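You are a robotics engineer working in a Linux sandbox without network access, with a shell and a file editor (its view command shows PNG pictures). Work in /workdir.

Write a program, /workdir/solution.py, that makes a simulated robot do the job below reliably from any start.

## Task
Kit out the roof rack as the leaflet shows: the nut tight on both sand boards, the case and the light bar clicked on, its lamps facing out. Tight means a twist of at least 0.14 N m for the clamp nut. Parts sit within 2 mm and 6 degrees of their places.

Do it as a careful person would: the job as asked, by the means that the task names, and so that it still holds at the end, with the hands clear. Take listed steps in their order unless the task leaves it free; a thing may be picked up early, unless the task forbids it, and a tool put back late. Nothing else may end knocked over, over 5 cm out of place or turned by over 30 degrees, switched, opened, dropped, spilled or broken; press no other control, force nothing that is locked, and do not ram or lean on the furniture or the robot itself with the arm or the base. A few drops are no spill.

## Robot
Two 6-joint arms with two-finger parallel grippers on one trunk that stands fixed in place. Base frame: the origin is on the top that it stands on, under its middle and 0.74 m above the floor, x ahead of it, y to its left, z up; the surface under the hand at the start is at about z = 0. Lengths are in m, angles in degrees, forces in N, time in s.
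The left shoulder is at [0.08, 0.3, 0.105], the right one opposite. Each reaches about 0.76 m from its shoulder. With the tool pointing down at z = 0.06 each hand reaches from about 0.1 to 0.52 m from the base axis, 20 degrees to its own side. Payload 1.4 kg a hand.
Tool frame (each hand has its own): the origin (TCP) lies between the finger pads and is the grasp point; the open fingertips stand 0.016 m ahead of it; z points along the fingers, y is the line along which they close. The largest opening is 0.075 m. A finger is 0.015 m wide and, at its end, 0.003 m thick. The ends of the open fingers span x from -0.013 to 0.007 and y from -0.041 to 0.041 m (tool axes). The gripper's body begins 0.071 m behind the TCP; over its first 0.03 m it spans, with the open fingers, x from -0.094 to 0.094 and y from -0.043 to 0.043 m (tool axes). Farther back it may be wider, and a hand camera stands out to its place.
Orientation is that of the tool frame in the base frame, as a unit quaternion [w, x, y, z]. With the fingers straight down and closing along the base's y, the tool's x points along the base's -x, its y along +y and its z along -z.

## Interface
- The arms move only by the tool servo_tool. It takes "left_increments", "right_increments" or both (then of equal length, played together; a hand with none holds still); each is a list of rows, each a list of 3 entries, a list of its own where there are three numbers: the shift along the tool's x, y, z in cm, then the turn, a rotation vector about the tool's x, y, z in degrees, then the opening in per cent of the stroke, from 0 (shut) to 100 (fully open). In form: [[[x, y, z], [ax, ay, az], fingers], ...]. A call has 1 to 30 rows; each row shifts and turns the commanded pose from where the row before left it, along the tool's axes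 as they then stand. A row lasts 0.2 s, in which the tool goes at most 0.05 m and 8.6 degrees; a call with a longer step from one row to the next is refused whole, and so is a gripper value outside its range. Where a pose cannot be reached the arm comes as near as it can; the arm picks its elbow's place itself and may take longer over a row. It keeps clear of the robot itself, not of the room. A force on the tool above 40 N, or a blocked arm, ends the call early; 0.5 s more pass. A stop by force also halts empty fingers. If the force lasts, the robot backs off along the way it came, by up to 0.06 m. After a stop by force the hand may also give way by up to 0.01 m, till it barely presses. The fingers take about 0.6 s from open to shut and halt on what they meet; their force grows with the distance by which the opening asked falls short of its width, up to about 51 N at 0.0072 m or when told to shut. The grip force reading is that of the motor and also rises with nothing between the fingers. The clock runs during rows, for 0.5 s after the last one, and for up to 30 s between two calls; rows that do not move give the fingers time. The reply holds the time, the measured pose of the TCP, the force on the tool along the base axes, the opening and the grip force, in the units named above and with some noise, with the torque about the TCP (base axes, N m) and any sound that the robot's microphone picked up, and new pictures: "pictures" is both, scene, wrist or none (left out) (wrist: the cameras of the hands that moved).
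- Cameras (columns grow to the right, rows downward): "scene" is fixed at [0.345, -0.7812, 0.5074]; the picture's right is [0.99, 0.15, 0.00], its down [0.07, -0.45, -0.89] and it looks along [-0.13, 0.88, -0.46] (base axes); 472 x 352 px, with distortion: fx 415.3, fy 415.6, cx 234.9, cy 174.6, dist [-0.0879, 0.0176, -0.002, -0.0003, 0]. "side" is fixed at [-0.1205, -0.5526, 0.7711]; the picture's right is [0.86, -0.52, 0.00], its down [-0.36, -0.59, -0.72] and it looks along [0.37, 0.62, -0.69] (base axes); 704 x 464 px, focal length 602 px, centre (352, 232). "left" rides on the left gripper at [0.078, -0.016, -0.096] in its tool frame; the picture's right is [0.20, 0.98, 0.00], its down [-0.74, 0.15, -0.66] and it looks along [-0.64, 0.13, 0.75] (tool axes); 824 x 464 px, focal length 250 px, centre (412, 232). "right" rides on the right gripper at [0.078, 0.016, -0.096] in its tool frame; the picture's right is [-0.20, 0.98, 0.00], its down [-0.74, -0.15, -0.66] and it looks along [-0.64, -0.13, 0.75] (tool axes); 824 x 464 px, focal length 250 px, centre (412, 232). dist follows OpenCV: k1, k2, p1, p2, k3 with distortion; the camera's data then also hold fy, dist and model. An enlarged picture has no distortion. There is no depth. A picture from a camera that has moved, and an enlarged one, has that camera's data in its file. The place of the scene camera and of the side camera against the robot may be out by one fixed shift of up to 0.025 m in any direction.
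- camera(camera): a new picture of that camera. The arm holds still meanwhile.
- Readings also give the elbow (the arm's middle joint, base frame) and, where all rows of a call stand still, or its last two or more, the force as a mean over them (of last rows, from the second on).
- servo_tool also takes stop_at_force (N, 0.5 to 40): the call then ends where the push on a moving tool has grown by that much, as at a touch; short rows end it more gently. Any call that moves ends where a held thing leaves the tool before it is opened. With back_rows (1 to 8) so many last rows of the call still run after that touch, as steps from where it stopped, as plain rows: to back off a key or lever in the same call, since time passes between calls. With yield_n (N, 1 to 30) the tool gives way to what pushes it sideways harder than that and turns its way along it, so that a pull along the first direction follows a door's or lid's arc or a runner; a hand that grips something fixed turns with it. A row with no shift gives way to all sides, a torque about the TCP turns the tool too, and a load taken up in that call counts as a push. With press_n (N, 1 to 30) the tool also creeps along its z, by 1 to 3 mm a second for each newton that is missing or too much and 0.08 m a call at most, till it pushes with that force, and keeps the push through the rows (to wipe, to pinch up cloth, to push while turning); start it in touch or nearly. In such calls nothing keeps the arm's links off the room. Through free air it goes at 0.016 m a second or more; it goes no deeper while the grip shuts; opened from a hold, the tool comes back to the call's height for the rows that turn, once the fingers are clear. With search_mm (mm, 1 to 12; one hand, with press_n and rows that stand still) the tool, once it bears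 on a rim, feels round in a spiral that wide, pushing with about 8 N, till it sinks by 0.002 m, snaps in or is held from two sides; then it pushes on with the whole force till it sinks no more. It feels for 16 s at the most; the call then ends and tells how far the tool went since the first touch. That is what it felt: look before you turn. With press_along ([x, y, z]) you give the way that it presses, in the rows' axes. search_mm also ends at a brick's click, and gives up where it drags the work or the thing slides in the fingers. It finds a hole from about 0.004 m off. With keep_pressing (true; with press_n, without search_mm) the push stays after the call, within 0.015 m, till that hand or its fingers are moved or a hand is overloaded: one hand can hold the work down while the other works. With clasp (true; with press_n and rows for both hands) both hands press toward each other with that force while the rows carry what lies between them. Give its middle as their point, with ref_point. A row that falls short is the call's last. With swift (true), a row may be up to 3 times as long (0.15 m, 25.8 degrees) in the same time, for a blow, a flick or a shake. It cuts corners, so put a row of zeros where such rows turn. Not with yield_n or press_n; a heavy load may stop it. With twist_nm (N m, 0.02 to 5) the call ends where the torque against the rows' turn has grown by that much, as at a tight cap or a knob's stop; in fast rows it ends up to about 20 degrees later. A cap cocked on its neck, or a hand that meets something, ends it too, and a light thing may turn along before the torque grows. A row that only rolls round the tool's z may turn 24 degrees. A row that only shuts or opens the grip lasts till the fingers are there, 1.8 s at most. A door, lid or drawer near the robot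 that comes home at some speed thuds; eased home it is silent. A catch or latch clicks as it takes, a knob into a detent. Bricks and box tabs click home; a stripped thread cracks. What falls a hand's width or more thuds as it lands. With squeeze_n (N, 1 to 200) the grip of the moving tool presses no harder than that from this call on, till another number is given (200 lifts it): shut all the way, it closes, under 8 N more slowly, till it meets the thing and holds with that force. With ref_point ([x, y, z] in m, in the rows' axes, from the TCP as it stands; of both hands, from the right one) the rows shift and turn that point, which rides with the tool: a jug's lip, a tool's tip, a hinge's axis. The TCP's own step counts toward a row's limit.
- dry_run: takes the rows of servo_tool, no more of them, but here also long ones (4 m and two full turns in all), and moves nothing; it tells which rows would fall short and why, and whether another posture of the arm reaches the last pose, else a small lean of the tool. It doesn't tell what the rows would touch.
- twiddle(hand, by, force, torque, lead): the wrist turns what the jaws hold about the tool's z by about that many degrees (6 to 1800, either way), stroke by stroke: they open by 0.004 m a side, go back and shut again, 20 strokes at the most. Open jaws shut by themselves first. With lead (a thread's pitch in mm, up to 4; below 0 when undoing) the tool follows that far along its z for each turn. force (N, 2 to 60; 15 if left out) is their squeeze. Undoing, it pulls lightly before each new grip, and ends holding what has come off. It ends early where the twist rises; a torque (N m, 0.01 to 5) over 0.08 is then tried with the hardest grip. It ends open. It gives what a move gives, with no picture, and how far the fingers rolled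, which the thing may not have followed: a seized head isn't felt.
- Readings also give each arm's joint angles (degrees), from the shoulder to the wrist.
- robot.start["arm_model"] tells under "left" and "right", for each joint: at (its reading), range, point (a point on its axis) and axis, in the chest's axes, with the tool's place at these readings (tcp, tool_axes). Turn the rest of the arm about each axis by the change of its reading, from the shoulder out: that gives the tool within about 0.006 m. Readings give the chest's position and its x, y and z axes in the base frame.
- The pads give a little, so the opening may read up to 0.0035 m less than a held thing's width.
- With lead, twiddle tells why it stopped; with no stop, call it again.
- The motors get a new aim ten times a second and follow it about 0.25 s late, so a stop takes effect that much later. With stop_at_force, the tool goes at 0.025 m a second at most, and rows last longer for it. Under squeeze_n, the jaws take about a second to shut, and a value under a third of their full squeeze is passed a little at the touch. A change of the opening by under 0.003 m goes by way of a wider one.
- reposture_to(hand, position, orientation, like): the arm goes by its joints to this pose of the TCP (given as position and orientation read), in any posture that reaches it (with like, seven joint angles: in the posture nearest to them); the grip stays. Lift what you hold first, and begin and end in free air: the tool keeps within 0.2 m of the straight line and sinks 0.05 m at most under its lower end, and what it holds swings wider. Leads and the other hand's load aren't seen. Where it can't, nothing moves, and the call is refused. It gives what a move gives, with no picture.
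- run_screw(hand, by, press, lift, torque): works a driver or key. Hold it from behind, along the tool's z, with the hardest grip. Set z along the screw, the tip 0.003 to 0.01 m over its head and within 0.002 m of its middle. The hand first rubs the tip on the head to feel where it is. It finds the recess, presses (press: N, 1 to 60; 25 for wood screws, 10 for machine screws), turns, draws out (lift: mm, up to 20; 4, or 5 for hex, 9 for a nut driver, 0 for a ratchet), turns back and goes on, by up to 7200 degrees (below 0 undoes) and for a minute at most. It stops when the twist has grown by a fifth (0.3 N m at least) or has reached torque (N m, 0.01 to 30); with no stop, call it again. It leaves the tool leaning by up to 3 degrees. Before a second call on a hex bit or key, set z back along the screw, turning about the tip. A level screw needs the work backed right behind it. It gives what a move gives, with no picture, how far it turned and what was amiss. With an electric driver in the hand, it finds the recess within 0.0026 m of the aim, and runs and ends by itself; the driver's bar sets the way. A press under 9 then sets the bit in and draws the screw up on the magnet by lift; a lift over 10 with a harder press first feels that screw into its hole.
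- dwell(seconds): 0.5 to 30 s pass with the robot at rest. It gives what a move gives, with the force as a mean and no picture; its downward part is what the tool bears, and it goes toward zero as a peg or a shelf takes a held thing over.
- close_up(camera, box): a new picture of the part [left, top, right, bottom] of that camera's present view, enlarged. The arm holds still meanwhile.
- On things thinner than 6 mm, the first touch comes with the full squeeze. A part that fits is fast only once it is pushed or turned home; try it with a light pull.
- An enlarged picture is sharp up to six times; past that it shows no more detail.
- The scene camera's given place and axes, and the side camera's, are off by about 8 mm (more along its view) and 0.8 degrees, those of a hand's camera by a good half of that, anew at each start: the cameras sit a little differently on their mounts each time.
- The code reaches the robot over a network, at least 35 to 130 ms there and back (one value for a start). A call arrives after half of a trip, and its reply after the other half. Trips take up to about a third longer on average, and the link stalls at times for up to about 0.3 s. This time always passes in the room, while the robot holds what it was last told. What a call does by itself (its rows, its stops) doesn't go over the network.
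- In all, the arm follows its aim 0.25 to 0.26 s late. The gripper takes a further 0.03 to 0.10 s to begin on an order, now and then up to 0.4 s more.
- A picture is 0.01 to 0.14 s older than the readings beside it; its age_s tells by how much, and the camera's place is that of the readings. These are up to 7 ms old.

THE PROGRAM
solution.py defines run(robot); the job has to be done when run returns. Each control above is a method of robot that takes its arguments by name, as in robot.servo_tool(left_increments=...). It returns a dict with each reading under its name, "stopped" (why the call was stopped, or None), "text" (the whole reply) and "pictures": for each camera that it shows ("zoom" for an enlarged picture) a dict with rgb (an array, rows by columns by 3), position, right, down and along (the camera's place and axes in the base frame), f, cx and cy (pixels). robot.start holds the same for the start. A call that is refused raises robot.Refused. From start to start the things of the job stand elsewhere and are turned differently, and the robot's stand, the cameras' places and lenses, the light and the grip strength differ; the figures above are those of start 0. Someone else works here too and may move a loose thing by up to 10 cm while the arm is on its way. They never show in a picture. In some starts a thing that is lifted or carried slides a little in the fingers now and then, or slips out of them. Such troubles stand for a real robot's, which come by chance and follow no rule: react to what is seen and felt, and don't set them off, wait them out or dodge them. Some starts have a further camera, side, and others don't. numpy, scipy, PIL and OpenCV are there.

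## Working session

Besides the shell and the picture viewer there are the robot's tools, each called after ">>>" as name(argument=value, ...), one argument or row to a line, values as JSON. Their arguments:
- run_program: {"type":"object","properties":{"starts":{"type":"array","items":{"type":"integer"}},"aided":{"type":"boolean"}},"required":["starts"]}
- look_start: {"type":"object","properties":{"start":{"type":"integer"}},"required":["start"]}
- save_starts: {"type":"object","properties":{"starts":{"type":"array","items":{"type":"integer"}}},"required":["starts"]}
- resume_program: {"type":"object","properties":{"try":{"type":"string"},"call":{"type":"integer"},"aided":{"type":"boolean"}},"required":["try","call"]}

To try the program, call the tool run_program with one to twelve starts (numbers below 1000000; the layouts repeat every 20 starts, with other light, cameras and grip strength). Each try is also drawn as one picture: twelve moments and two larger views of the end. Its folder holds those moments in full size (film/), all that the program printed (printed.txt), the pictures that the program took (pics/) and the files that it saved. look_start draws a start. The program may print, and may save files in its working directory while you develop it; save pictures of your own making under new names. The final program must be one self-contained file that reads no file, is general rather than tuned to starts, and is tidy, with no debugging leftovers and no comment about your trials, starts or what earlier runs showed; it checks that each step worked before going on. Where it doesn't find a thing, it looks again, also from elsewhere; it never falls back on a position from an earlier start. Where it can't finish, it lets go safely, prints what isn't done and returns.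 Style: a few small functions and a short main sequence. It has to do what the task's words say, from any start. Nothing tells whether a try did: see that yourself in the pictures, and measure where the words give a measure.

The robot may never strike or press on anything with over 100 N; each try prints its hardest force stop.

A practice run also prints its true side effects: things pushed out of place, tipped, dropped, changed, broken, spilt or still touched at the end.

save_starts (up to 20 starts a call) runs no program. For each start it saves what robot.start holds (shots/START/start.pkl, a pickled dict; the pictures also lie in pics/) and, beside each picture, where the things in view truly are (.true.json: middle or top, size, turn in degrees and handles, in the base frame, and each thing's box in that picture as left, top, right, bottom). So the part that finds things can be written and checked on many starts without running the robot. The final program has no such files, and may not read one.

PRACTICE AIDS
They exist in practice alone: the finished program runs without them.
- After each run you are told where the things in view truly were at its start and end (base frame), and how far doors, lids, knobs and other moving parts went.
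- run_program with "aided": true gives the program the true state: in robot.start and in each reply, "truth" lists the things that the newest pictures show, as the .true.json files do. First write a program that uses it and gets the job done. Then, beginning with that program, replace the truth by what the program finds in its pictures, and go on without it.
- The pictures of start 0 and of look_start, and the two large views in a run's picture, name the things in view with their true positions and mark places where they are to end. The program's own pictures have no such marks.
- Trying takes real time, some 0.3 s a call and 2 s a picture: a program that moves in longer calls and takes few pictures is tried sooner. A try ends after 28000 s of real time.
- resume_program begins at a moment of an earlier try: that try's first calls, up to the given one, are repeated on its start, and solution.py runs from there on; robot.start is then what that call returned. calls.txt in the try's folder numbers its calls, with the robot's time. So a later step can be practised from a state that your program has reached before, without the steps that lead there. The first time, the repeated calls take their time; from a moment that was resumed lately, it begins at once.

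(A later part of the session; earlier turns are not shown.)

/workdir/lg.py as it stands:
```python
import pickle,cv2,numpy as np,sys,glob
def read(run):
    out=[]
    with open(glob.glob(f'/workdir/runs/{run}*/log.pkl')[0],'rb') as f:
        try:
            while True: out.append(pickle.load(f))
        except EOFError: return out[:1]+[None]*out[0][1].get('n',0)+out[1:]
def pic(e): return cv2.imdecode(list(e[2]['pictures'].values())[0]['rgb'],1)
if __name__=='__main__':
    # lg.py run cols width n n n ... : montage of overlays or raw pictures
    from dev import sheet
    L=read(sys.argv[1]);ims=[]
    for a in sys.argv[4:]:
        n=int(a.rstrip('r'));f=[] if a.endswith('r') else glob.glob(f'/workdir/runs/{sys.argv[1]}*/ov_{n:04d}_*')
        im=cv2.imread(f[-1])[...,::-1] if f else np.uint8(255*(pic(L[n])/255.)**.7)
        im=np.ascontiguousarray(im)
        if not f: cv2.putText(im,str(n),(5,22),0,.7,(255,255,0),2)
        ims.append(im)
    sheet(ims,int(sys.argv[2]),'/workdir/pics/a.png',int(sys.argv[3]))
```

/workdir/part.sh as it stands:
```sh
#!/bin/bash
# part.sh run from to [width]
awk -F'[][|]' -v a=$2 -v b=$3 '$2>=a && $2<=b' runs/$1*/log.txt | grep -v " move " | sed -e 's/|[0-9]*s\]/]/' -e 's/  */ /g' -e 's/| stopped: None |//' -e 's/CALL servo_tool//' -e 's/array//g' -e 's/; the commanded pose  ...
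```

>>> run_program(
  starts=[70,71,72,73,74,75,76,77,78,79,80],
)

```text
start 70: the program ran to its end; ended at 916 s after 492 calls; force stops 0; side effects: none; picture: runs/026_start70/film.png
truly, at the start (base frame, m): sand board middle [0.226, 0.316, 0.017], turned -10.0 degrees; sand board middle [0.216, 0.259, 0.017], turned -10.0 degrees; model jerry can middle [0.357, -0.359, 0.024], turned -17.0 degrees; model jerry can middle [0.483, 0.044, 0.024], turned 116.0 degrees; model extinguisher middle [0.194, -0.139, 0.022], turned 175.0 degrees; model cool box middle [0.191, -0.039, 0.016], turned 163.0 degrees; clamp nut middle [0.349, 0.285, 0.006], turned 167.0 degrees; model cargo case middle [0.377, -0.198, 0.015], turned 118.0 degrees; light bar middle [0.43, 0.251, 0.011], turned -130.0 degrees; spur gear middle [0.351, 0.422, 0.02], turned -90.0 degrees; output gear middle [0.275, 0.422, 0.027], turned -90.0 degrees; board rest middle [0.221, 0.287, 0.007], turned -10.0 degrees; gear block middle [0.313, 0.46, 0.006], turned -90.0 degrees; input gear middle [0.351, 0.498, 0.032], turned -90.0 degrees; idler gear middle [0.275, 0.498, 0.027], turned -90.0 degrees; thumb nut middle [0.423, 0.53, 0.006], turned -90.0 degrees
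truly, at the end (base frame, m): sand board middle [0.288, 0.035, 0.043], turned -91.0 degrees; sand board middle [0.288, 0.035, 0.037], turned -90.0 degrees; model jerry can middle [0.28, -0.079, 0.053], turned -90.0 degrees; model jerry can middle [0.324, -0.079, 0.053], turned -90.0 degrees; model extinguisher middle [0.378, -0.083, 0.051], turned -90.0 degrees; model cool box middle [0.366, -0.021, 0.045], turned 90.0 degrees; clamp nut middle [0.288, 0.035, 0.052], turned -99.0 degrees; model cargo case middle [0.366, 0.06, 0.044], turned -90.0 degrees; light bar middle [0.33, 0.127, 0.04], turned -90.0 degrees; output gear middle [0.275, 0.422, 0.027], turned -90.0 degrees; gear block middle [0.313, 0.46, 0.006], turned -90.0 degrees; spur gear middle [0.351, 0.422, 0.02], turned -90.0 degrees; orange t-shirt middle [0.2, -0.753, 0.026]; board rest middle [0.221, 0.287, 0.007], turned -10.0 degrees; gearbox leaflet middle [0.594, 0.66, 0.133], turned -90.0 degrees
The rack is kitted out.

start 71: the program ran to its end; ended at 791 s after 443 calls; force stops 0; side effects: none; picture: runs/026_start71/film.png
truly, at the start (base frame, m): sand board middle [0.275, 0.183, 0.017], turned 0.0 degrees; sand board middle [0.274, 0.125, 0.017], turned 0.0 degrees; model jerry can middle [0.271, -0.29, 0.024], turned -74.0 degrees; model jerry can middle [0.487, -0.332, 0.024], turned 53.0 degrees; model extinguisher middle [0.185, -0.03, 0.022], turned -120.0 degrees; model cool box middle [0.181, -0.41, 0.016], turned -12.0 degrees; clamp nut middle [0.183, 0.07, 0.006], turned -58.0 degrees; model cargo case middle [0.423, -0.408, 0.015], turned 92.0 degrees; light bar middle [0.394, 0.144, 0.011], turned -174.0 degrees; spur gear middle [0.351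, 0.322, 0.02], turned -90.0 degrees; input gear middle [0.351, 0.398, 0.032], turned -90.0 degrees; gear block middle [0.313, 0.36, 0.006], turned -90.0 degrees; output gear middle [0.275, 0.322, 0.027], turned -90.0 degrees; thumb nut middle [0.423, 0.43, 0.006], turned -90.0 degrees; idler gear middle [0.275, 0.398, 0.027], turned -90.0 degrees; board rest middle [0.275, 0.154, 0.007], turned 0.0 degrees
truly, at the end (base frame, m): sand board middle [0.288, -0.064, 0.037], turned -90.0 degrees; sand board middle [0.288, -0.064, 0.043], turned -90.0 degrees; model jerry can middle [0.28, -0.179, 0.053], turned -90.0 degrees; model jerry can middle [0.324, -0.179, 0.053], turned -90.0 degrees; model extinguisher middle [0.378, -0.183, 0.051], turned -91.0 degrees; model cool box middle [0.366, -0.121, 0.045], turned 90.0 degrees; clamp nut middle [0.288, -0.065, 0.052], turned 72.0 degrees; model cargo case middle [0.366, -0.04, 0.044], turned -90.0 degrees; light bar middle [0.33, 0.027, 0.04], turned -90.0 degrees; idler gear middle [0.275, 0.398, 0.027], turned -90.0 degrees; input gear middle [0.351, 0.398, 0.032], turned -90.0 degrees; gear block middle [0.313, 0.36, 0.006], turned -90.0 degrees; top plate middle [0.405, 0.56, 0.005], turned -87.0 degrees; output gear middle [0.275, 0.322, 0.027], turned -90.0 degrees; thumb nut middle [0.423, 0.43, 0.006], turned -90.0 degrees; spur gear middle [0.351, 0.322, 0.02], turned -90.0 degrees
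The rack is kitted out.

start 72: the program ran to its end; ended at 1129 s after 607 calls; force stops 0; side effects: none; picture: runs/026_start72/film.png
truly, at the start (base frame, m): sand board middle [0.255, 0.419, 0.017], turned -21.0 degrees; sand board middle [0.234, 0.365, 0.017], turned -21.0 degrees; model jerry can middle [0.06, -0.113, 0.024], turned 6.0 degrees; model jerry can middle [0.46, 0.063, 0.024], turned 150.0 degrees; model extinguisher middle [0.286, -0.202, 0.022], turned -175.0 degrees; model cool box middle [0.406, -0.27, 0.016], turned -158.0 degrees; clamp nut middle [0.234, 0.275, 0.006], turned 57.0 degrees; model cargo case middle [0.461, -0.121, 0.015], turned 1.0 degrees; light bar middle [0.465, 0.222, 0.011], turned 155.0 degrees; board rest middle [0.244, 0.392, 0.007], turned -21.0 degrees; spur gear middle [0.351, 0.522, 0.02], turned -90.0 degrees; roof rack leaflet middle [0.62, 0.146, 0.133], turned -91.0 degrees; output gear middle [0.275, 0.522, 0.027], turned -90.0 degrees; gear block middle [0.313, 0.56, 0.006], turned -90.0 degrees; input gear middle [0.351, 0.598, 0.032], turned -90.0 degrees; idler gear middle [0.275, 0.598, 0.027], turned -90.0 degrees
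truly, at the end (base frame, m): sand board middle [0.288, 0.135, 0.043], turned -91.0 degrees; sand board middle [0.288, 0.135, 0.037], turned -90.0 degrees; model jerry can middle [0.28, 0.021, 0.053], turned -90.0 degrees; model jerry can middle [0.324, 0.022, 0.053], turned -90.0 degrees; model extinguisher middle [0.378, 0.017, 0.051], turned -90.0 degrees; model cool box middle [0.366, 0.079, 0.045], turned -90.0 degrees; clamp nut middle [0.288, 0.135, 0.052], turned -15.0 degrees; model cargo case middle [0.366, 0.16, 0.044], turned 90.0 degrees; light bar middle [0.33, 0.227, 0.04], turned -90.0 degrees; output gear middle [0.275, 0.522, 0.027], turned -90.0 degrees; idler gear middle [0.275, 0.598, 0.027], turned -90.0 degrees; gear block middle [0.313, 0.56, 0.006], turned -90.0 degrees; spur gear middle [0.351, 0.522, 0.02], turned -90.0 degrees; input gear middle [0.351, 0.598, 0.032], turned -90.0 degrees; orange t-shirt middle [0.2, -0.653, 0.026]; board rest middle [0.244, 0.392, 0.007], turned -21.0 degrees
The rack is kitted out.

start 73: the program ran to its end; ended at 1167 s after 665 calls; force stops 0; side effects: none; picture: runs/026_start73/film.png
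truly, at the start (base frame, m): sand board middle [0.288, 0.18, 0.017], turned 16.0 degrees; sand board middle [0.304, 0.124, 0.017], turned 16.0 degrees; model jerry can middle [0.162, -0.158, 0.024], turned 168.0 degrees; model jerry can middle [0.393, -0.449, 0.024], turned -69.0 degrees; model extinguisher middle [0.182, -0.211, 0.022], turned 130.0 degrees; model cool box middle [0.214, -0.311, 0.016], turned -108.0 degrees; clamp nut middle [0.451, -0.115, 0.006], turned -148.0 degrees; model cargo case middle [0.409, -0.305, 0.015], turned -84.0 degrees; light bar middle [0.464, 0.082, 0.011], turned 169.0 degrees; spur gear middle [0.351, 0.322, 0.02], turned -90.0 degrees; input gear middle [0.351, 0.398, 0.032], turned -90.0 degrees; gear block middle [0.313, 0.36, 0.006], turned -90.0 degrees; output gear middle [0.275, 0.322, 0.027], turned -90.0 degrees; thumb nut middle [0.423, 0.43, 0.006], turned -90.0 degrees; idler gear middle [0.275, 0.398, 0.027], turned -90.0 degrees; board rest middle [0.296, 0.152, 0.007], turned 16.0 degrees
truly, at the end (base frame, m): sand board middle [0.288, -0.065, 0.043], turned -90.0 degrees; sand board middle [0.288, -0.065, 0.037], turned -90.0 degrees; model jerry can middle [0.28, -0.179, 0.053], turned -90.0 degrees; model jerry can middle [0.324, -0.179, 0.053], turned -90.0 degrees; model extinguisher middle [0.378, -0.183, 0.051], turned -88.0 degrees; model cool box middle [0.366, -0.121, 0.045], turned -91.0 degrees; clamp nut middle [0.288, -0.065, 0.052], turned -144.0 degrees; model cargo case middle [0.366, -0.04, 0.044], turned 90.0 degrees; light bar middle [0.33, 0.027, 0.04], turned -90.0 degrees; idler gear middle [0.275, 0.398, 0.027], turned -90.0 degrees; gear block middle [0.313, 0.36, 0.006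], turned -90.0 degrees; output gear middle [0.275, 0.322, 0.027], turned -90.0 degrees; thumb nut middle [0.423, 0.43, 0.006], turned -90.0 degrees; spur gear middle [0.351, 0.322, 0.02], turned -90.0 degrees; bearing board middle [0.31, 0.76, 0.008], turned -90.0 degrees; gearbox leaflet middle [0.594, 0.56, 0.133], turned -90.0 degrees
the second sand board slipped out of the fingers
the second sand board is no longer there
the second sand board does not sit in its place
the second sand board does not sit in its place
The rack is kitted out.

start 74: the program ran to its end; ended at 813 s after 465 calls; force stops 0; side effects: none; picture: runs/026_start74/film.png
truly, at the start (base frame, m): sand board middle [0.255, 0.317, 0.017], turned -27.0 degrees; sand board middle [0.229, 0.266, 0.017], turned -27.0 degrees; model jerry can middle [0.342, -0.217, 0.024], turned 130.0 degrees; model jerry can middle [0.253, -0.322, 0.024], turned 153.0 degrees; model extinguisher middle [0.417, 0.026, 0.022], turned 6.0 degrees; model cool box middle [0.133, -0.075, 0.016], turned -160.0 degrees; clamp nut middle [0.171, 0.164, 0.006], turned -20.0 degrees; model cargo case middle [0.136, -0.164, 0.015], turned -153.0 degrees; light bar middle [0.51, 0.211, 0.011], turned -94.0 degrees; spur gear middle [0.301, 0.422, 0.02], turned -90.0 degrees; board rest middle [0.242, 0.291, 0.007], turned -27.0 degrees; output gear middle [0.225, 0.422, 0.027], turned -90.0 degrees; gear block middle [0.263, 0.46, 0.006], turned -90.0 degrees; input gear middle [0.301, 0.498, 0.032], turned -90.0 degrees; thumb nut middle [0.373, 0.53, 0.006], turned -90.0 degrees; idler gear middle [0.225, 0.498, 0.027], turned -90.0 degrees
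truly, at the end (base frame, m): sand board middle [0.238, 0.036, 0.043], turned -91.0 degrees; sand board middle [0.238, 0.035, 0.037], turned -90.0 degrees; model jerry can middle [0.23, -0.079, 0.053], turned -89.0 degrees; model jerry can middle [0.274, -0.078, 0.053], turned -90.0 degrees; model extinguisher middle [0.328, -0.083, 0.051], turned -91.0 degrees; model cool box middle [0.316, -0.021, 0.045], turned -89.0 degrees; clamp nut middle [0.238, 0.035, 0.052], turned 161.0 degrees; model cargo case middle [0.316, 0.06, 0.044], turned -90.0 degrees; light bar middle [0.28, 0.127, 0.04], turned -90.0 degrees; idler gear middle [0.225, 0.498, 0.027], turned -90.0 degrees; input gear middle [0.301, 0.498, 0.032], turned -90.0 degrees; output gear middle [0.225, 0.422, 0.027], turned -90.0 degrees; gear block middle [0.263, 0.46, 0.006], turned -90.0 degrees; spur gear middle [0.301, 0.422, 0.02], turned -90.0 degrees; top plate middle [0.355, 0.66, 0.005], turned -87.0 degrees; board rest middle [0.242, 0.291, 0.007], turned -27.0 degrees
The rack is kitted out.

start 75: the program ran to its end; ended at 1229 s after 668 calls; force stops 0; side effects: none; picture: runs/026_start75/film.png
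truly, at the start (base frame, m): sand board middle [0.252, 0.175, 0.017], turned 10.0 degrees; sand board middle [0.263, 0.117, 0.017], turned 10.0 degrees; model jerry can middle [0.202, -0.392, 0.024], turned 170.0 degrees; model jerry can middle [0.132, -0.068, 0.024], turned 53.0 degrees; model extinguisher middle [0.248, -0.37, 0.022], turned -143.0 degrees; model cool box middle [0.214, -0.287, 0.016], turned 114.0 degrees; clamp nut middle [0.467, 0.097, 0.006], turned 173.0 degrees; model cargo case middle [0.415, -0.348, 0.015], turned -19.0 degrees; light bar middle [0.198, 0.245, 0.011], turned -89.0 degrees; spur gear middle [0.351, 0.322, 0.02], turned -90.0 degrees; input gear middle [0.351, 0.398, 0.032], turned -90.0 degrees; gear block middle [0.313, 0.36, 0.006], turned -90.0 degrees; output gear middle [0.275, 0.322, 0.027], turned -90.0 degrees; thumb nut middle [0.423, 0.43, 0.006], turned -90.0 degrees; idler gear middle [0.275, 0.398, 0.027], turned -90.0 degrees; board rest middle [0.257, 0.146, 0.007], turned 10.0 degrees
truly, at the end (base frame, m): sand board middle [0.288, -0.064, 0.037], turned -91.0 degrees; sand board middle [0.288, -0.064, 0.043], turned 89.0 degrees; model jerry can middle [0.28, -0.179, 0.053], turned -90.0 degrees; model jerry can middle [0.324, -0.179, 0.053], turned -90.0 degrees; model extinguisher middle [0.378, -0.183, 0.051], turned -91.0 degrees; model cool box middle [0.366, -0.121, 0.045], turned -90.0 degrees; clamp nut middle [0.288, -0.065, 0.052], turned -177.0 degrees; model cargo case middle [0.366, -0.04, 0.044], turned 90.0 degrees; light bar middle [0.33, 0.027, 0.04], turned -90.0 degrees; idler gear middle [0.275, 0.398, 0.027], turned -90.0 degrees; input gear middle [0.351, 0.398, 0.032],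 turned -90.0 degrees; gear block middle [0.313, 0.36, 0.006], turned -90.0 degrees; top plate middle [0.405, 0.56, 0.005], turned -87.0 degrees; output gear middle [0.275, 0.322, 0.027], turned -90.0 degrees; thumb nut middle [0.423, 0.43, 0.006], turned -90.0 degrees; spur gear middle [0.351, 0.322, 0.02], turned -90.0 degrees
the second sand board is not seen in the fingers
The rack is kitted out.

start 76: the program ran to its end; ended at 1113 s after 507 calls; force stops 0; side effects: none; picture: runs/026_start76/film.png
truly, at the start (base frame, m): sand board middle [0.206, 0.156, 0.017], turned -6.0 degrees; sand board middle [0.2, 0.098, 0.017], turned -6.0 degrees; model jerry can middle [0.435, -0.325, 0.024], turned -5.0 degrees; model jerry can middle [0.328, -0.483, 0.024], turned 30.0 degrees; model extinguisher middle [0.303, -0.35, 0.022], turned 32.0 degrees; model cool box middle [0.168, -0.327, 0.016], turned 11.0 degrees; clamp nut middle [0.424, 0.053, 0.006], turned 53.0 degrees; model cargo case middle [0.168, -0.225, 0.015], turned -100.0 degrees; light bar middle [0.374, 0.1, 0.011], turned -93.0 degrees; spur gear middle [0.351, 0.272, 0.02], turned -90.0 degrees; input gear middle [0.351, 0.348, 0.032], turned -90.0 degrees; gear block middle [0.313, 0.31, 0.006], turned -90.0 degrees; thumb nut middle [0.423, 0.38, 0.006], turned -90.0 degrees; output gear middle [0.275, 0.272, 0.027], turned -90.0 degrees; idler gear middle [0.275, 0.348, 0.027], turned -90.0 degrees; top plate middle [0.405, 0.51, 0.005], turned -87.0 degrees
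truly, at the end (base frame, m): sand board middle [0.288, -0.115, 0.043], turned -90.0 degrees; sand board middle [0.288, -0.116, 0.037], turned 90.0 degrees; model jerry can middle [0.435, -0.325, 0.024], turned -5.0 degrees; model jerry can middle [0.328, -0.483, 0.024], turned 30.0 degrees; model extinguisher middle [0.303, -0.35, 0.022], turned 32.0 degrees; model cool box middle [0.168, -0.327, 0.016], turned 11.0 degrees; clamp nut middle [0.252, 0.067, 0.009], turned -68.0 degrees; model cargo case middle [0.168, -0.225, 0.015], turned -100.0 degrees; light bar middle [0.374, 0.1, 0.011], turned -93.0 degrees; idler gear middle [0.275, 0.348, 0.027], turned -90.0 degrees; top plate middle [0.405, 0.51, 0.005], turned -87.0 degrees; input gear middle [0.351, 0.348, 0.032], turned -90.0 degrees; bearing board middle [0.31, 0.71, 0.008], turned -90.0 degrees; gear block middle [0.313, 0.31, 0.006], turned -90.0 degrees; output gear middle [0.275, 0.272, 0.027], turned -90.0 degrees; thumb nut middle [0.423, 0.38, 0.006], turned -90.0 degrees
the fingers missed the clamp nut
the clamp nut slipped out of the fingers
the fingers missed the clamp nut
the clamp nut was not found
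the clamp nut was not found
the clamp nut was not found
the clamp nut was not found
the clamp nut was not found
the clamp nut was not found
Not done: clamp nut, light bar, cargo case, cool box, green jerry can, red jerry can, extinguisher

start 77: the program ran to its end; ended at 1220 s after 696 calls; force stops 0; side effects: none; picture: runs/026_start77/film.png
truly, at the start (base frame, m): sand board middle [0.216, 0.361, 0.017], turned 10.0 degrees; sand board middle [0.227, 0.304, 0.017], turned 10.0 degrees; model jerry can middle [0.177, 0.008, 0.024], turned -57.0 degrees; model jerry can middle [0.236, -0.126, 0.024], turned 94.0 degrees; model extinguisher middle [0.191, -0.212, 0.022], turned 119.0 degrees; model cool box middle [0.33, -0.148, 0.016], turned 12.0 degrees; clamp nut middle [0.425, 0.371, 0.006], turned -37.0 degrees; model cargo case middle [0.121, 0.088, 0.015], turned 141.0 degrees; light bar middle [0.562, 0.376, 0.011], turned 78.0 degrees; spur gear middle [0.351, 0.472, 0.02], turned -90.0 degrees; board rest middle [0.222, 0.332, 0.007], turned 10.0 degrees; output gear middle [0.275, 0.472, 0.027], turned -90.0 degrees; gear block middle [0.313, 0.51, 0.006], turned -90.0 degrees; input gear middle [0.351, 0.548, 0.032], turned -90.0 degrees; idler gear middle [0.275, 0.548, 0.027], turned -90.0 degrees; thumb nut middle [0.423, 0.58, 0.006], turned -90.0 degrees
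truly, at the end (base frame, m): sand board middle [0.288, 0.085, 0.037], turned -90.0 degrees; sand board middle [0.288, 0.085, 0.043], turned -91.0 degrees; model jerry can middle [0.28, -0.029, 0.053], turned -90.0 degrees; model jerry can middle [0.324, -0.029, 0.053], turned -90.0 degrees; model extinguisher middle [0.378, -0.033, 0.051], turned -91.0 degrees; model cool box middle [0.366, 0.029, 0.045], turned 89.0 degrees; clamp nut middle [0.288, 0.085, 0.052], turned -114.0 degrees; model cargo case middle [0.366, 0.11, 0.044], turned 90.0 degrees; light bar middle [0.33, 0.177, 0.04], turned -90.0 degrees; idler gear middle [0.275, 0.548, 0.027], turned -90.0 degrees; output gear middle [0.275, 0.472, 0.027], turned -90.0 degrees; input gear middle [0.351, 0.548, 0.032], turned -90.0 degrees; gear block middle [0.313, 0.51, 0.006], turned -90.0 degrees; spur gear middle [0.351, 0.472, 0.02], turned -90.0 degrees; orange t-shirt middle [0.2, -0.703, 0.026]; board rest middle [0.222, 0.332, 0.007], turned 10.0 degrees
the clamp nut is no longer there
The rack is kitted out.

start 78: the program ran to its end; ended at 1112 s after 569 calls; force stops 0; side effects: none; picture: runs/026_start78/film.png
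truly, at the start (base frame, m): sand board middle [0.24, 0.377, 0.017], turned -12.0 degrees; sand board middle [0.228, 0.32, 0.017], turned -12.0 degrees; model jerry can middle [0.132, 0.206, 0.024], turned -40.0 degrees; model jerry can middle [0.425, -0.045, 0.024], turned -81.0 degrees; model extinguisher middle [0.099, -0.179, 0.022], turned 115.0 degrees; model cool box middle [0.095, -0.017, 0.016], turned -50.0 degrees; clamp nut middle [0.358, 0.35, 0.006], turned -113.0 degrees; model cargo case middle [0.41, -0.149, 0.015], turned -45.0 degrees; light bar middle [0.513, 0.376, 0.011], turned 37.0 degrees; board rest middle [0.234, 0.348, 0.007], turned -12.0 degrees; spur gear middle [0.301, 0.472, 0.02], turned -90.0 degrees; output gear middle [0.225, 0.472, 0.027], turned -90.0 degrees; gear block middle [0.263, 0.51, 0.006], turned -90.0 degrees; roof rack leaflet middle [0.568, 0.07, 0.133], turned -89.0 degrees; input gear middle [0.301, 0.548, 0.032], turned -90.0 degrees; thumb nut middle [0.373, 0.58, 0.006], turned -90.0 degrees
truly, at the end (base frame, m): sand board middle [0.238, 0.084, 0.037], turned -91.0 degrees; sand board middle [0.238, 0.084, 0.043], turned -91.0 degrees; model jerry can middle [0.23, -0.028, 0.053], turned -90.0 degrees; model jerry can middle [0.274, -0.029, 0.053], turned -90.0 degrees; model extinguisher middle [0.328, -0.033, 0.051], turned -90.0 degrees; model cool box middle [0.316, 0.029, 0.045], turned -90.0 degrees; clamp nut middle [0.238, 0.085, 0.052], turned 40.0 degrees; model cargo case middle [0.316, 0.11, 0.044], turned 90.0 degrees; light bar middle [0.28, 0.177, 0.04], turned -90.0 degrees; idler gear middle [0.225, 0.548, 0.027], turned -90.0 degrees; output gear middle [0.225, 0.472, 0.027],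 turned -90.0 degrees; input gear middle [0.301, 0.548, 0.032], turned -90.0 degrees; gear block middle [0.263, 0.51, 0.006], turned -90.0 degrees; spur gear middle [0.301, 0.472, 0.02], turned -90.0 degrees; thumb nut middle [0.373, 0.58, 0.006], turned -90.0 degrees; board rest middle [0.234, 0.348, 0.007], turned -12.0 degrees
the second sand board does not sit in its place
the light bar is no longer there
the light bar is no longer there
the right arm would meet the robot
the right arm would meet the robot
The rack is kitted out.

start 79: the program ran to its end; ended at 925 s after 480 calls; force stops 0; side effects: none; picture: runs/026_start79/film.png
truly, at the start (base frame, m): sand board middle [0.395, 0.101, 0.017], turned -10.0 degrees; sand board middle [0.385, 0.044, 0.017], turned -10.0 degrees; model jerry can middle [0.23, -0.468, 0.024], turned 161.0 degrees; model jerry can middle [0.199, -0.088, 0.024], turned 44.0 degrees; model extinguisher middle [0.433, -0.2, 0.022], turned -32.0 degrees; model cool box middle [0.112, -0.48, 0.016], turned 169.0 degrees; clamp nut middle [0.486, -0.243, 0.006], turned 148.0 degrees; model cargo case middle [0.374, -0.394, 0.015], turned 175.0 degrees; light bar middle [0.496, -0.009, 0.011], turned 179.0 degrees; input gear middle [0.351, 0.298, 0.032], turned -90.0 degrees; thumb nut middle [0.423, 0.33, 0.006], turned -90.0 degrees; spur gear middle [0.351, 0.222, 0.02], turned -90.0 degrees; gear block middle [0.313, 0.26, 0.006], turned -90.0 degrees; idler gear middle [0.275, 0.298, 0.027], turned -90.0 degrees; top plate middle [0.405, 0.46, 0.005], turned -87.0 degrees; roof rack leaflet middle [0.624, -0.195, 0.133], turned -92.0 degrees
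truly, at the end (base frame, m): sand board middle [0.288, -0.164, 0.043], turned -91.0 degrees; sand board middle [0.288, -0.164, 0.037], turned 89.0 degrees; model jerry can middle [0.28, -0.278, 0.053], turned -90.0 degrees; model jerry can middle [0.324, -0.279, 0.053], turned -90.0 degrees; model extinguisher middle [0.378, -0.283, 0.051], turned -90.0 degrees; model cool box middle [0.366, -0.221, 0.045], turned -90.0 degrees; clamp nut middle [0.288, -0.165, 0.052], turned 140.0 degrees; model cargo case middle [0.366, -0.14, 0.044], turned -90.0 degrees; light bar middle [0.33, -0.073, 0.04], turned -90.0 degrees; bearing board middle [0.31, 0.66, 0.008], turned -90.0 degrees; top plate middle [0.405, 0.46, 0.005], turned -87.0 degrees; idler gear middle [0.275, 0.298, 0.027], turned -90.0 degrees; input gear middle [0.351, 0.298, 0.032], turned -90.0 degrees; thumb nut middle [0.423, 0.33, 0.006], turned -90.0 degrees; gear block middle [0.313, 0.26, 0.006], turned -90.0 degrees; spur gear middle [0.351, 0.222, 0.02], turned -90.0 degrees
The rack is kitted out.

start 80: the program ran to its end; ended at 974 s after 572 calls; force stops 0; side effects: none; picture: runs/026_start80/film.png
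truly, at the start (base frame, m): sand board middle [0.297, 0.311, 0.017], turned -18.0 degrees; sand board middle [0.279, 0.256, 0.017], turned -18.0 degrees; model jerry can middle [0.447, -0.009, 0.024], turned 104.0 degrees; model jerry can middle [0.393, -0.25, 0.024], turned -67.0 degrees; model extinguisher middle [0.501, -0.27, 0.022], turned -62.0 degrees; model cool box middle [0.327, -0.2, 0.016], turned -1.0 degrees; clamp nut middle [0.122, 0.054, 0.006], turned 157.0 degrees; model cargo case middle [0.245, -0.274, 0.015], turned -170.0 degrees; light bar middle [0.457, 0.157, 0.011], turned -169.0 degrees; board rest middle [0.288, 0.283, 0.007], turned -18.0 degrees; spur gear middle [0.351, 0.422, 0.02], turned -90.0 degrees; output gear middle [0.275, 0.422, 0.027], turned -90.0 degrees; gear block middle [0.313, 0.46, 0.006], turned -90.0 degrees; input gear middle [0.351, 0.498, 0.032], turned -90.0 degrees; idler gear middle [0.275, 0.498, 0.027], turned -90.0 degrees; thumb nut middle [0.423, 0.53, 0.006], turned -90.0 degrees
truly, at the end (base frame, m): sand board middle [0.288, 0.035, 0.043], turned -90.0 degrees; sand board middle [0.287, 0.036, 0.037], turned -90.0 degrees; model jerry can middle [0.28, -0.078, 0.053], turned -90.0 degrees; model jerry can middle [0.324, -0.079, 0.053], turned -90.0 degrees; model extinguisher middle [0.378, -0.083, 0.051], turned -91.0 degrees; model cool box middle [0.366, -0.021, 0.045], turned 90.0 degrees; clamp nut middle [0.288, 0.035, 0.052], turned 2.0 degrees; model cargo case middle [0.366, 0.06, 0.044], turned -90.0 degrees; light bar middle [0.33, 0.127, 0.04], turned -90.0 degrees; idler gear middle [0.275, 0.498, 0.027], turned -90.0 degrees; input gear middle [0.351, 0.498, 0.032], turned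 -90.0 degrees; output gear middle [0.275, 0.422, 0.027], turned -90.0 degrees; gear block middle [0.313, 0.46, 0.006], turned -90.0 degrees; spur gear middle [0.351, 0.422, 0.02], turned -90.0 degrees; top plate middle [0.405, 0.66, 0.005], turned -87.0 degrees; orange t-shirt middle [0.2, -0.753, 0.026]
The rack is kitted out.
```

```bash
cd /workdir; grep "MOUNT\|PLAN\|  !" runs/026_start76/log.txt | cut -c1-200; ./part.sh 026_start76 115 200 170 | head -120
```

```text
[56|540s] #### MOUNT first sand board
[59|568s] PLAN first sand board [212.6  91.4  11.5   0.5   1.1 172.6] 25.3 ('right', array([  0. ,  -0. ,  17.2,   0. ,  -0. , 180. ]), array([ 297.5, -123.9,   34. ,   -0. ,   -0. ,  -91.6]))
[87|653s] #### MOUNT second sand board
[91|672s] PLAN second sand board [219.4 149.6  10.9   0.5   1.  172.3] 19.7 ('right', array([-0. ,  0. , 17.2,  0. , -0. ,  0. ]), array([ 297.5, -123.9,   40. ,    0. ,    0. ,   88.4]))
[123|758s] #### MOUNT clamp nut
[128|804s] PLAN clamp nut [435.7  42.1  -3.9   0.2   0.1   0.6] 10.7 ('left', array([-0. , -0. , 18.7,  0. , -0. , 60. ]), array([ 266.,   60.,    0.,   -0.,   -0., -120.]))
[146|857s] #### MOUNT clamp nut
[270|1301s] PLAN clamp nut [ 376.7 -246.5   47.2    1.1   -3.6    0.6] 21.6 ('right', array([-0. ,  0. , 18.7,  0. , -0. ,  0. ]), array([ 297.5, -123.9,   46. ,    0. ,    0. ,   88.4]))
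[278|1333s]   ! pick the fingers missed the clamp nut
[278|1333s] #### MOUNT clamp nut
[281|1378s] PLAN clamp nut [ 377.6 -247.2   44.8   -2.5    3.2    1.3] 21.1 ('right', array([-0. , -0. , 18.7,  0. , -0. , 90. ]), array([ 297.5, -123.9,   46. ,    0. ,    0. ,   -1.6]))
[291|1411s]   ! travel the clamp nut slipped out of the fingers
[291|1411s]   ! seat the clamp nut slipped out of the fingers
[291|1411s] #### MOUNT clamp nut
[294|1450s] PLAN clamp nut [ 381.7 -238.8   46.3   -3.6   -1.4   -0.1] 21.4 ('right', array([-0. , -0. , 18.7,  0. , -0. , 60. ]), array([ 297.5, -123.9,   46. ,    0. ,    0. ,   28.4]))
[307|1482s]   ! pick the fingers missed the clamp nut
[307|1482s] #### MOUNT clamp nut
[490|2210s]   ! find the clamp nut was not found
[490|2210s] #### MOUNT clamp nut
[493|2223s]   ! find the clamp nut was not found
[493|2223s] #### MOUNT clamp nut
[496|2246s]   ! find the clamp nut was not found
[496|2246s] #### MOUNT clamp nut
[499|2261s]   ! find the clamp nut was not found
[499|2261s] #### MOUNT clamp nut
[502|2276s]   ! find the clamp nut was not found
[502|2276s] #### MOUNT clamp nut
[505|2294s]   ! find the clamp nut was not found
[115]  {'press_n': 5} t 227.3 [([0.2858, -0.1215, 0.0545], [0.5, 1.4, 7.1], 0.01, -44.2)]  
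[116] load share 0.97 n 77 seen 0.56 tool in part [-0.6 -0.1 16.7 0.2 -0.3 -0.2] w 31.8
[117] rack share 0.91 n 444 seen 0.46 [-0.4 0.8 -0.2 0.2 -0.5 -0. ] LOAD AT [-1. -0. 0.6 0. 0.2 0.1]
[117] = seat 
[118]  {'press_n': 1} t 229.9 [([0.2858, -0.1216, 0.0546], [-1.2, 1.1, 4.6], 0.01, -44.2)]  
[122] rack share 0.94 n 497 seen 0.47 [-0.5 1.4 0.8 0.3 -0.5 0. ]
[123] measure share 0.93 n 116 seen 0.90 [ 295.8 -126.1 41.7 0.7 -0.1 88.7] True
[123] off [-1.8 0.2 0.9 0.1 0. 0.3]
[123] = sits True
[123] #### MOUNT clamp nut
[128] measure share 0.89 n 94 seen 1.00 [435.7 42.1 -3.9 0.2 0.1 0.6] True
[128] = inspect left
[128] PLAN clamp nut [435.7 42.1 -3.9 0.2 0.1 0.6] 10.7 ('left', ([-0. , -0. , 18.7, 0. , -0. , 60. ]), ([ 266., 60., 0., -0., -0., -120.]))
[131] measure share 0.90 n 89 seen 1.00 [434.9 43.4 -4.4 -0. -0.1 0.9] True
[131] off [ 2.8 -1.5 -10.7 0. 0.4 1. ]
[134] measure share 0.92 n 90 seen 1.00 [435.2 43.5 -4.4 0.2 -0.6 1. ] True
[134] off [-0.6 -0.1 0.8 -0.4 -0.2 -0.2]
[136]  {'squeeze_n': 30} t 281.9 [([0.4261, 0.0609, 0.0173], [-1.1, -0.9, 1.1], 0.03, 86.7)]  
[138] load share 0.96 n 64 seen 0.61 tool in part [ 1.1 1.7 18.9 0.1 -0.8 60. ] w 18.8
[138] = pick 
[140] load share 1.00 n 67 seen 0.61 tool in part [ 1.1 1.7 19. 0.1 -0.8 60. ] w 18.8
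[142]  {'press_n': 3} t 294.0 [([0.2618, 0.076, 0.0242], [1.7, -1.7, 5.3], 0.03, -12.7)]  
[143]  {'press_n': 1} t 295.4 [([0.2618, 0.0761, 0.0242], [0.2, -1.3, 3.4], 0.01, -12.7)]  
[146] = set_aside 
[146] #### MOUNT clamp nut
[149] measure share 0.52 n 54 seen 1.00 [ 263.1 60.4 3.8 0.5 0.1 -121.2] False
[149] = inspect 
```

View /workdir/runs/026_start76/film.png

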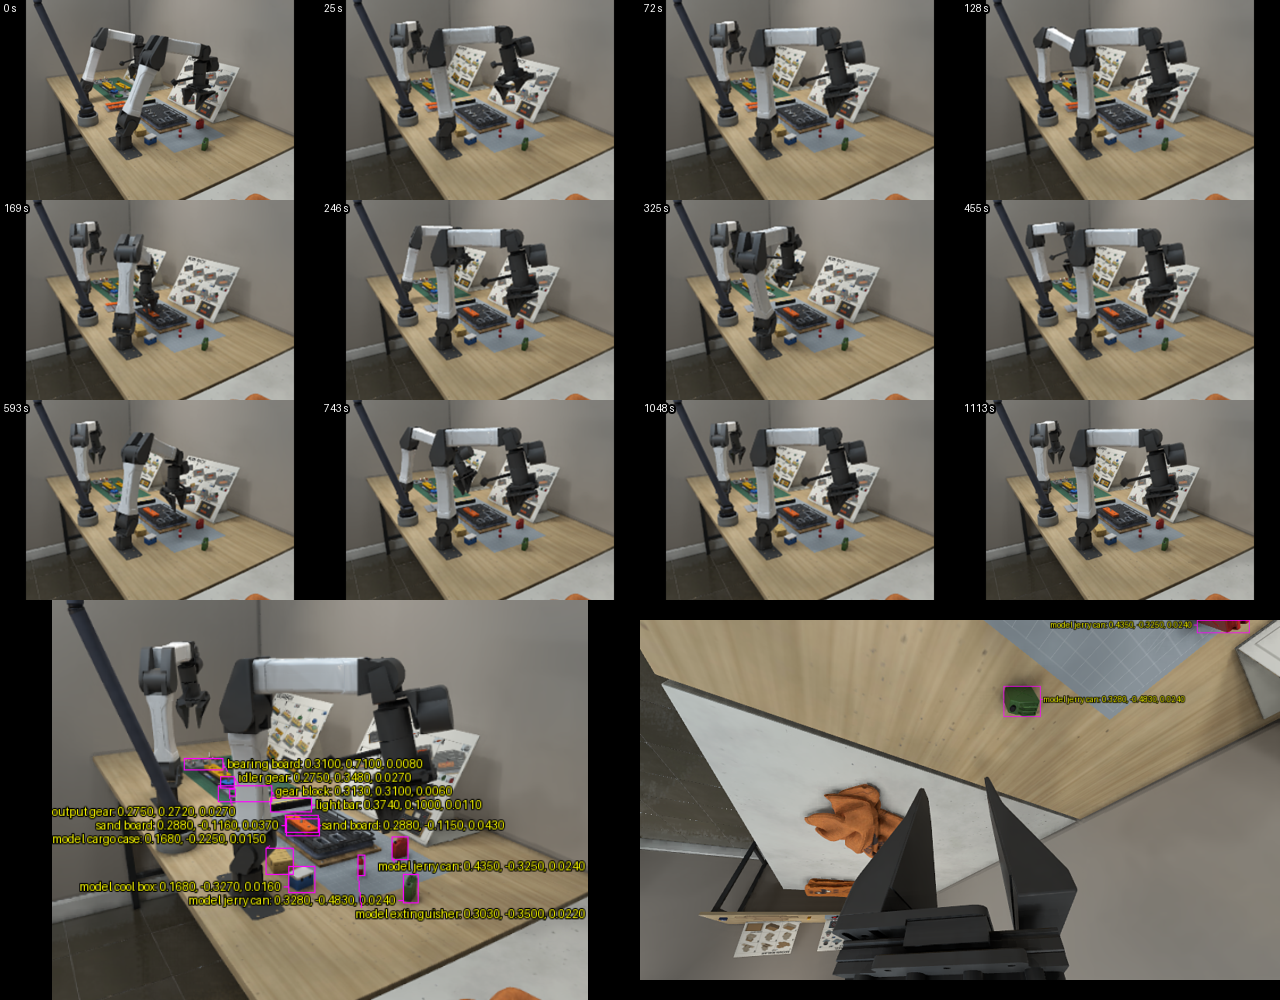

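```bash
cd /workdir && ./part.sh 026_start76 146 312 150 | grep -v "dry_run" | head -70; python3 lg.py 026_start76 3 540 125r 128 140 148r 149 270
```

```text
 first sand board [212.4 93.1 11.5 0.1 -0.1 172.6] 
 second sand board [216.6 156.2 12. -0. -1.3 173.1] 
[146] = set_aside 
[146] #### MOUNT clamp nut
[149] measure share 0.52 n 54 seen 1.00 [ 263.1 60.4 3.8 0.5 0.1 -121.2] False
[149] = inspect 
[208] measure share 0.59 n 62 seen 1.00 [261.6 57.9 2.8 0.4 0.4 1.2] False
[208] = inspect 
[270] measure share 0.81 n 87 seen 1.00 [ 376.7 -246.5 47.2 1.1 -3.6 0.6] True
[270] = inspect right
[270] PLAN clamp nut [ 376.7 -246.5 47.2 1.1 -3.6 0.6] 21.6 ('right', ([-0. , 0. , 18.7, 0. , -0. , 0. ]), ([ 297.5, -123.9, 46. , 0. , 0. , 88.4]))
[272] measure share 0.87 n 89 seen 1.00 [ 376.5 -243.3 43. -0.5 -3.9 1.8] True
[272] off [ 0.1 -2.8 -13.5 0. 0.7 -0.2]
[274] measure share 0.89 n 89 seen 1.00 [ 376.2 -243. 41.4 -0.9 -3.5 1.5] True
[274] off [-0.6 -1.1 -2.5 0.5 -0.5 0.4]
[276]  {'squeeze_n': 30} t 562.2 [([0.3717, -0.2339, 0.0592], [-1.5, 1.5, 0.3], -0.06, 10.0)]  
[278] ! pick the fingers missed the clamp nut
[278] #### MOUNT clamp nut
[281] measure share 0.77 n 79 seen 1.00 [ 377.6 -247.2 44.8 -2.5 3.2 1.3] True
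[281] = inspect right
[281] PLAN clamp nut [ 377.6 -247.2 44.8 -2.5 3.2 1.3] 21.1 ('right', ([-0. , -0. , 18.7, 0. , -0. , 90. ]), ([ 297.5, -123.9, 46. , 0. , 0. , -1.6]))
[283] measure share 0.83 n 79 seen 1.00 [ 381. -250.7 41.6 -5.7 1.9 0.9] True
[283] off [ -2. 6.1 -14.4 -0.1 0.2 -0.4]
[286] measure share 0.78 n 73 seen 1.00 [ 381.8 -252.6 40.3 -5.1 1.5 1.2] True
[286] off [-1. 0.2 -1.9 -0. 0. -0.1]
[288]  {'squeeze_n': 30} t 601.3 [([0.3756, -0.2427, 0.0537], [2.1, 0.2, 2.5], -0.09, -73.3)]  
[290] load share 0.82 n 64 seen 0.76 tool in part [ 1.3 1.5 18.3 -3.2 2. 90.1] w 21.1
[290] = pick 
[291]  {} t 604.5 [([0.3875, -0.2398, 0.1092], [-4.3, -1.0, -2.9], -0.11, -73.9)] | stopped: stopped in row 4 (right hand): the held thing left the to
[291] ! travel the clamp nut slipped out of the fingers
[291] ! seat the clamp nut slipped out of the fingers
[291] #### MOUNT clamp nut
[294] measure share 0.85 n 91 seen 1.00 [ 381.7 -238.8 46.3 -3.6 -1.4 -0.1] True
[294] = inspect right
[294] PLAN clamp nut [ 381.7 -238.8 46.3 -3.6 -1.4 -0.1] 21.4 ('right', ([-0. , -0. , 18.7, 0. , -0. , 60. ]), ([ 297.5, -123.9, 46. , 0. , 0. , 28.4]
[296] measure share 0.81 n 78 seen 1.00 [ 378. -248. 41.6 -4.7 5.1 -0.2] True
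[296] off [ -8.7 -1. -12.9 -0.4 0.7 1.3]
[300] measure share 0.79 n 74 seen 1.00 [ 378.1 -250.2 40.5 -3.4 4.2 -0.2] True
[300] off [-1.4 0.5 -3.4 0.2 -0. 0.1]
[303] measure share 0.85 n 85 seen 1.00 [ 378.6 -250.3 40.9 3. -1.4 -0.2] True
[303] off [ 0.8 -0.7 0.4 -0.4 -0.1 0.1]
[305]  {'squeeze_n': 30} t 650.5 [([0.3719, -0.2422, 0.0556], [3.4, 0.6, 3.1], -0.03, -43.7)]  
[307] ! pick the fingers missed the clamp nut
[307] #### MOUNT clamp nut
[310] measure share 0.64 n 65 seen 0.94 [ 381.9 -243.1 39.3 -6.2 4.7 1. ] False
[310] = inspect Traceback (most recent call last):
  File "/workdir/lg.py", line 15, in <module>
    im=cv2.imread(f[-1])[...,::-1] if f else np.uint8(255*(pic(L[n])/255.)**.7)
                                                           ~~~^^^^^^
  File "/workdir/lg.py", line 8, in pic
    def pic(e): return cv2.imdecode(list(e[2]['pictures'].values())[0]['rgb'],1)
                                    ~~~~~~~~~~~~~~~~~~~~~~~~~~~~~~~^^^
IndexError: list index out of range
```

View /workdir/pics/a.png

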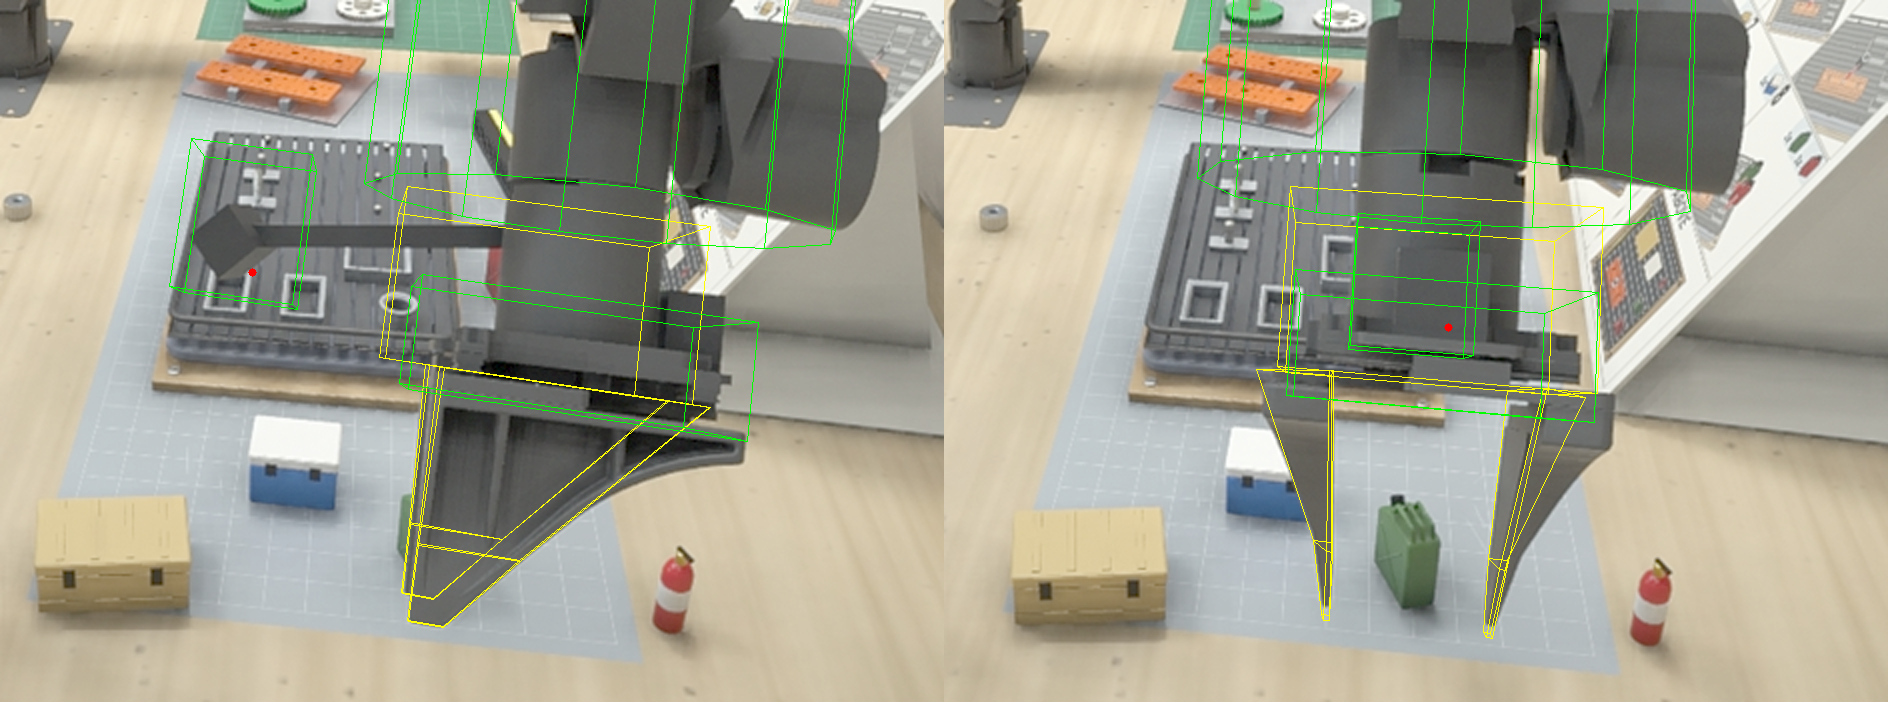

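```bash
cd /workdir && python3 lg.py 026_start76 3 600 128 140 148r 149 208 270
```

```text
(no output)
```

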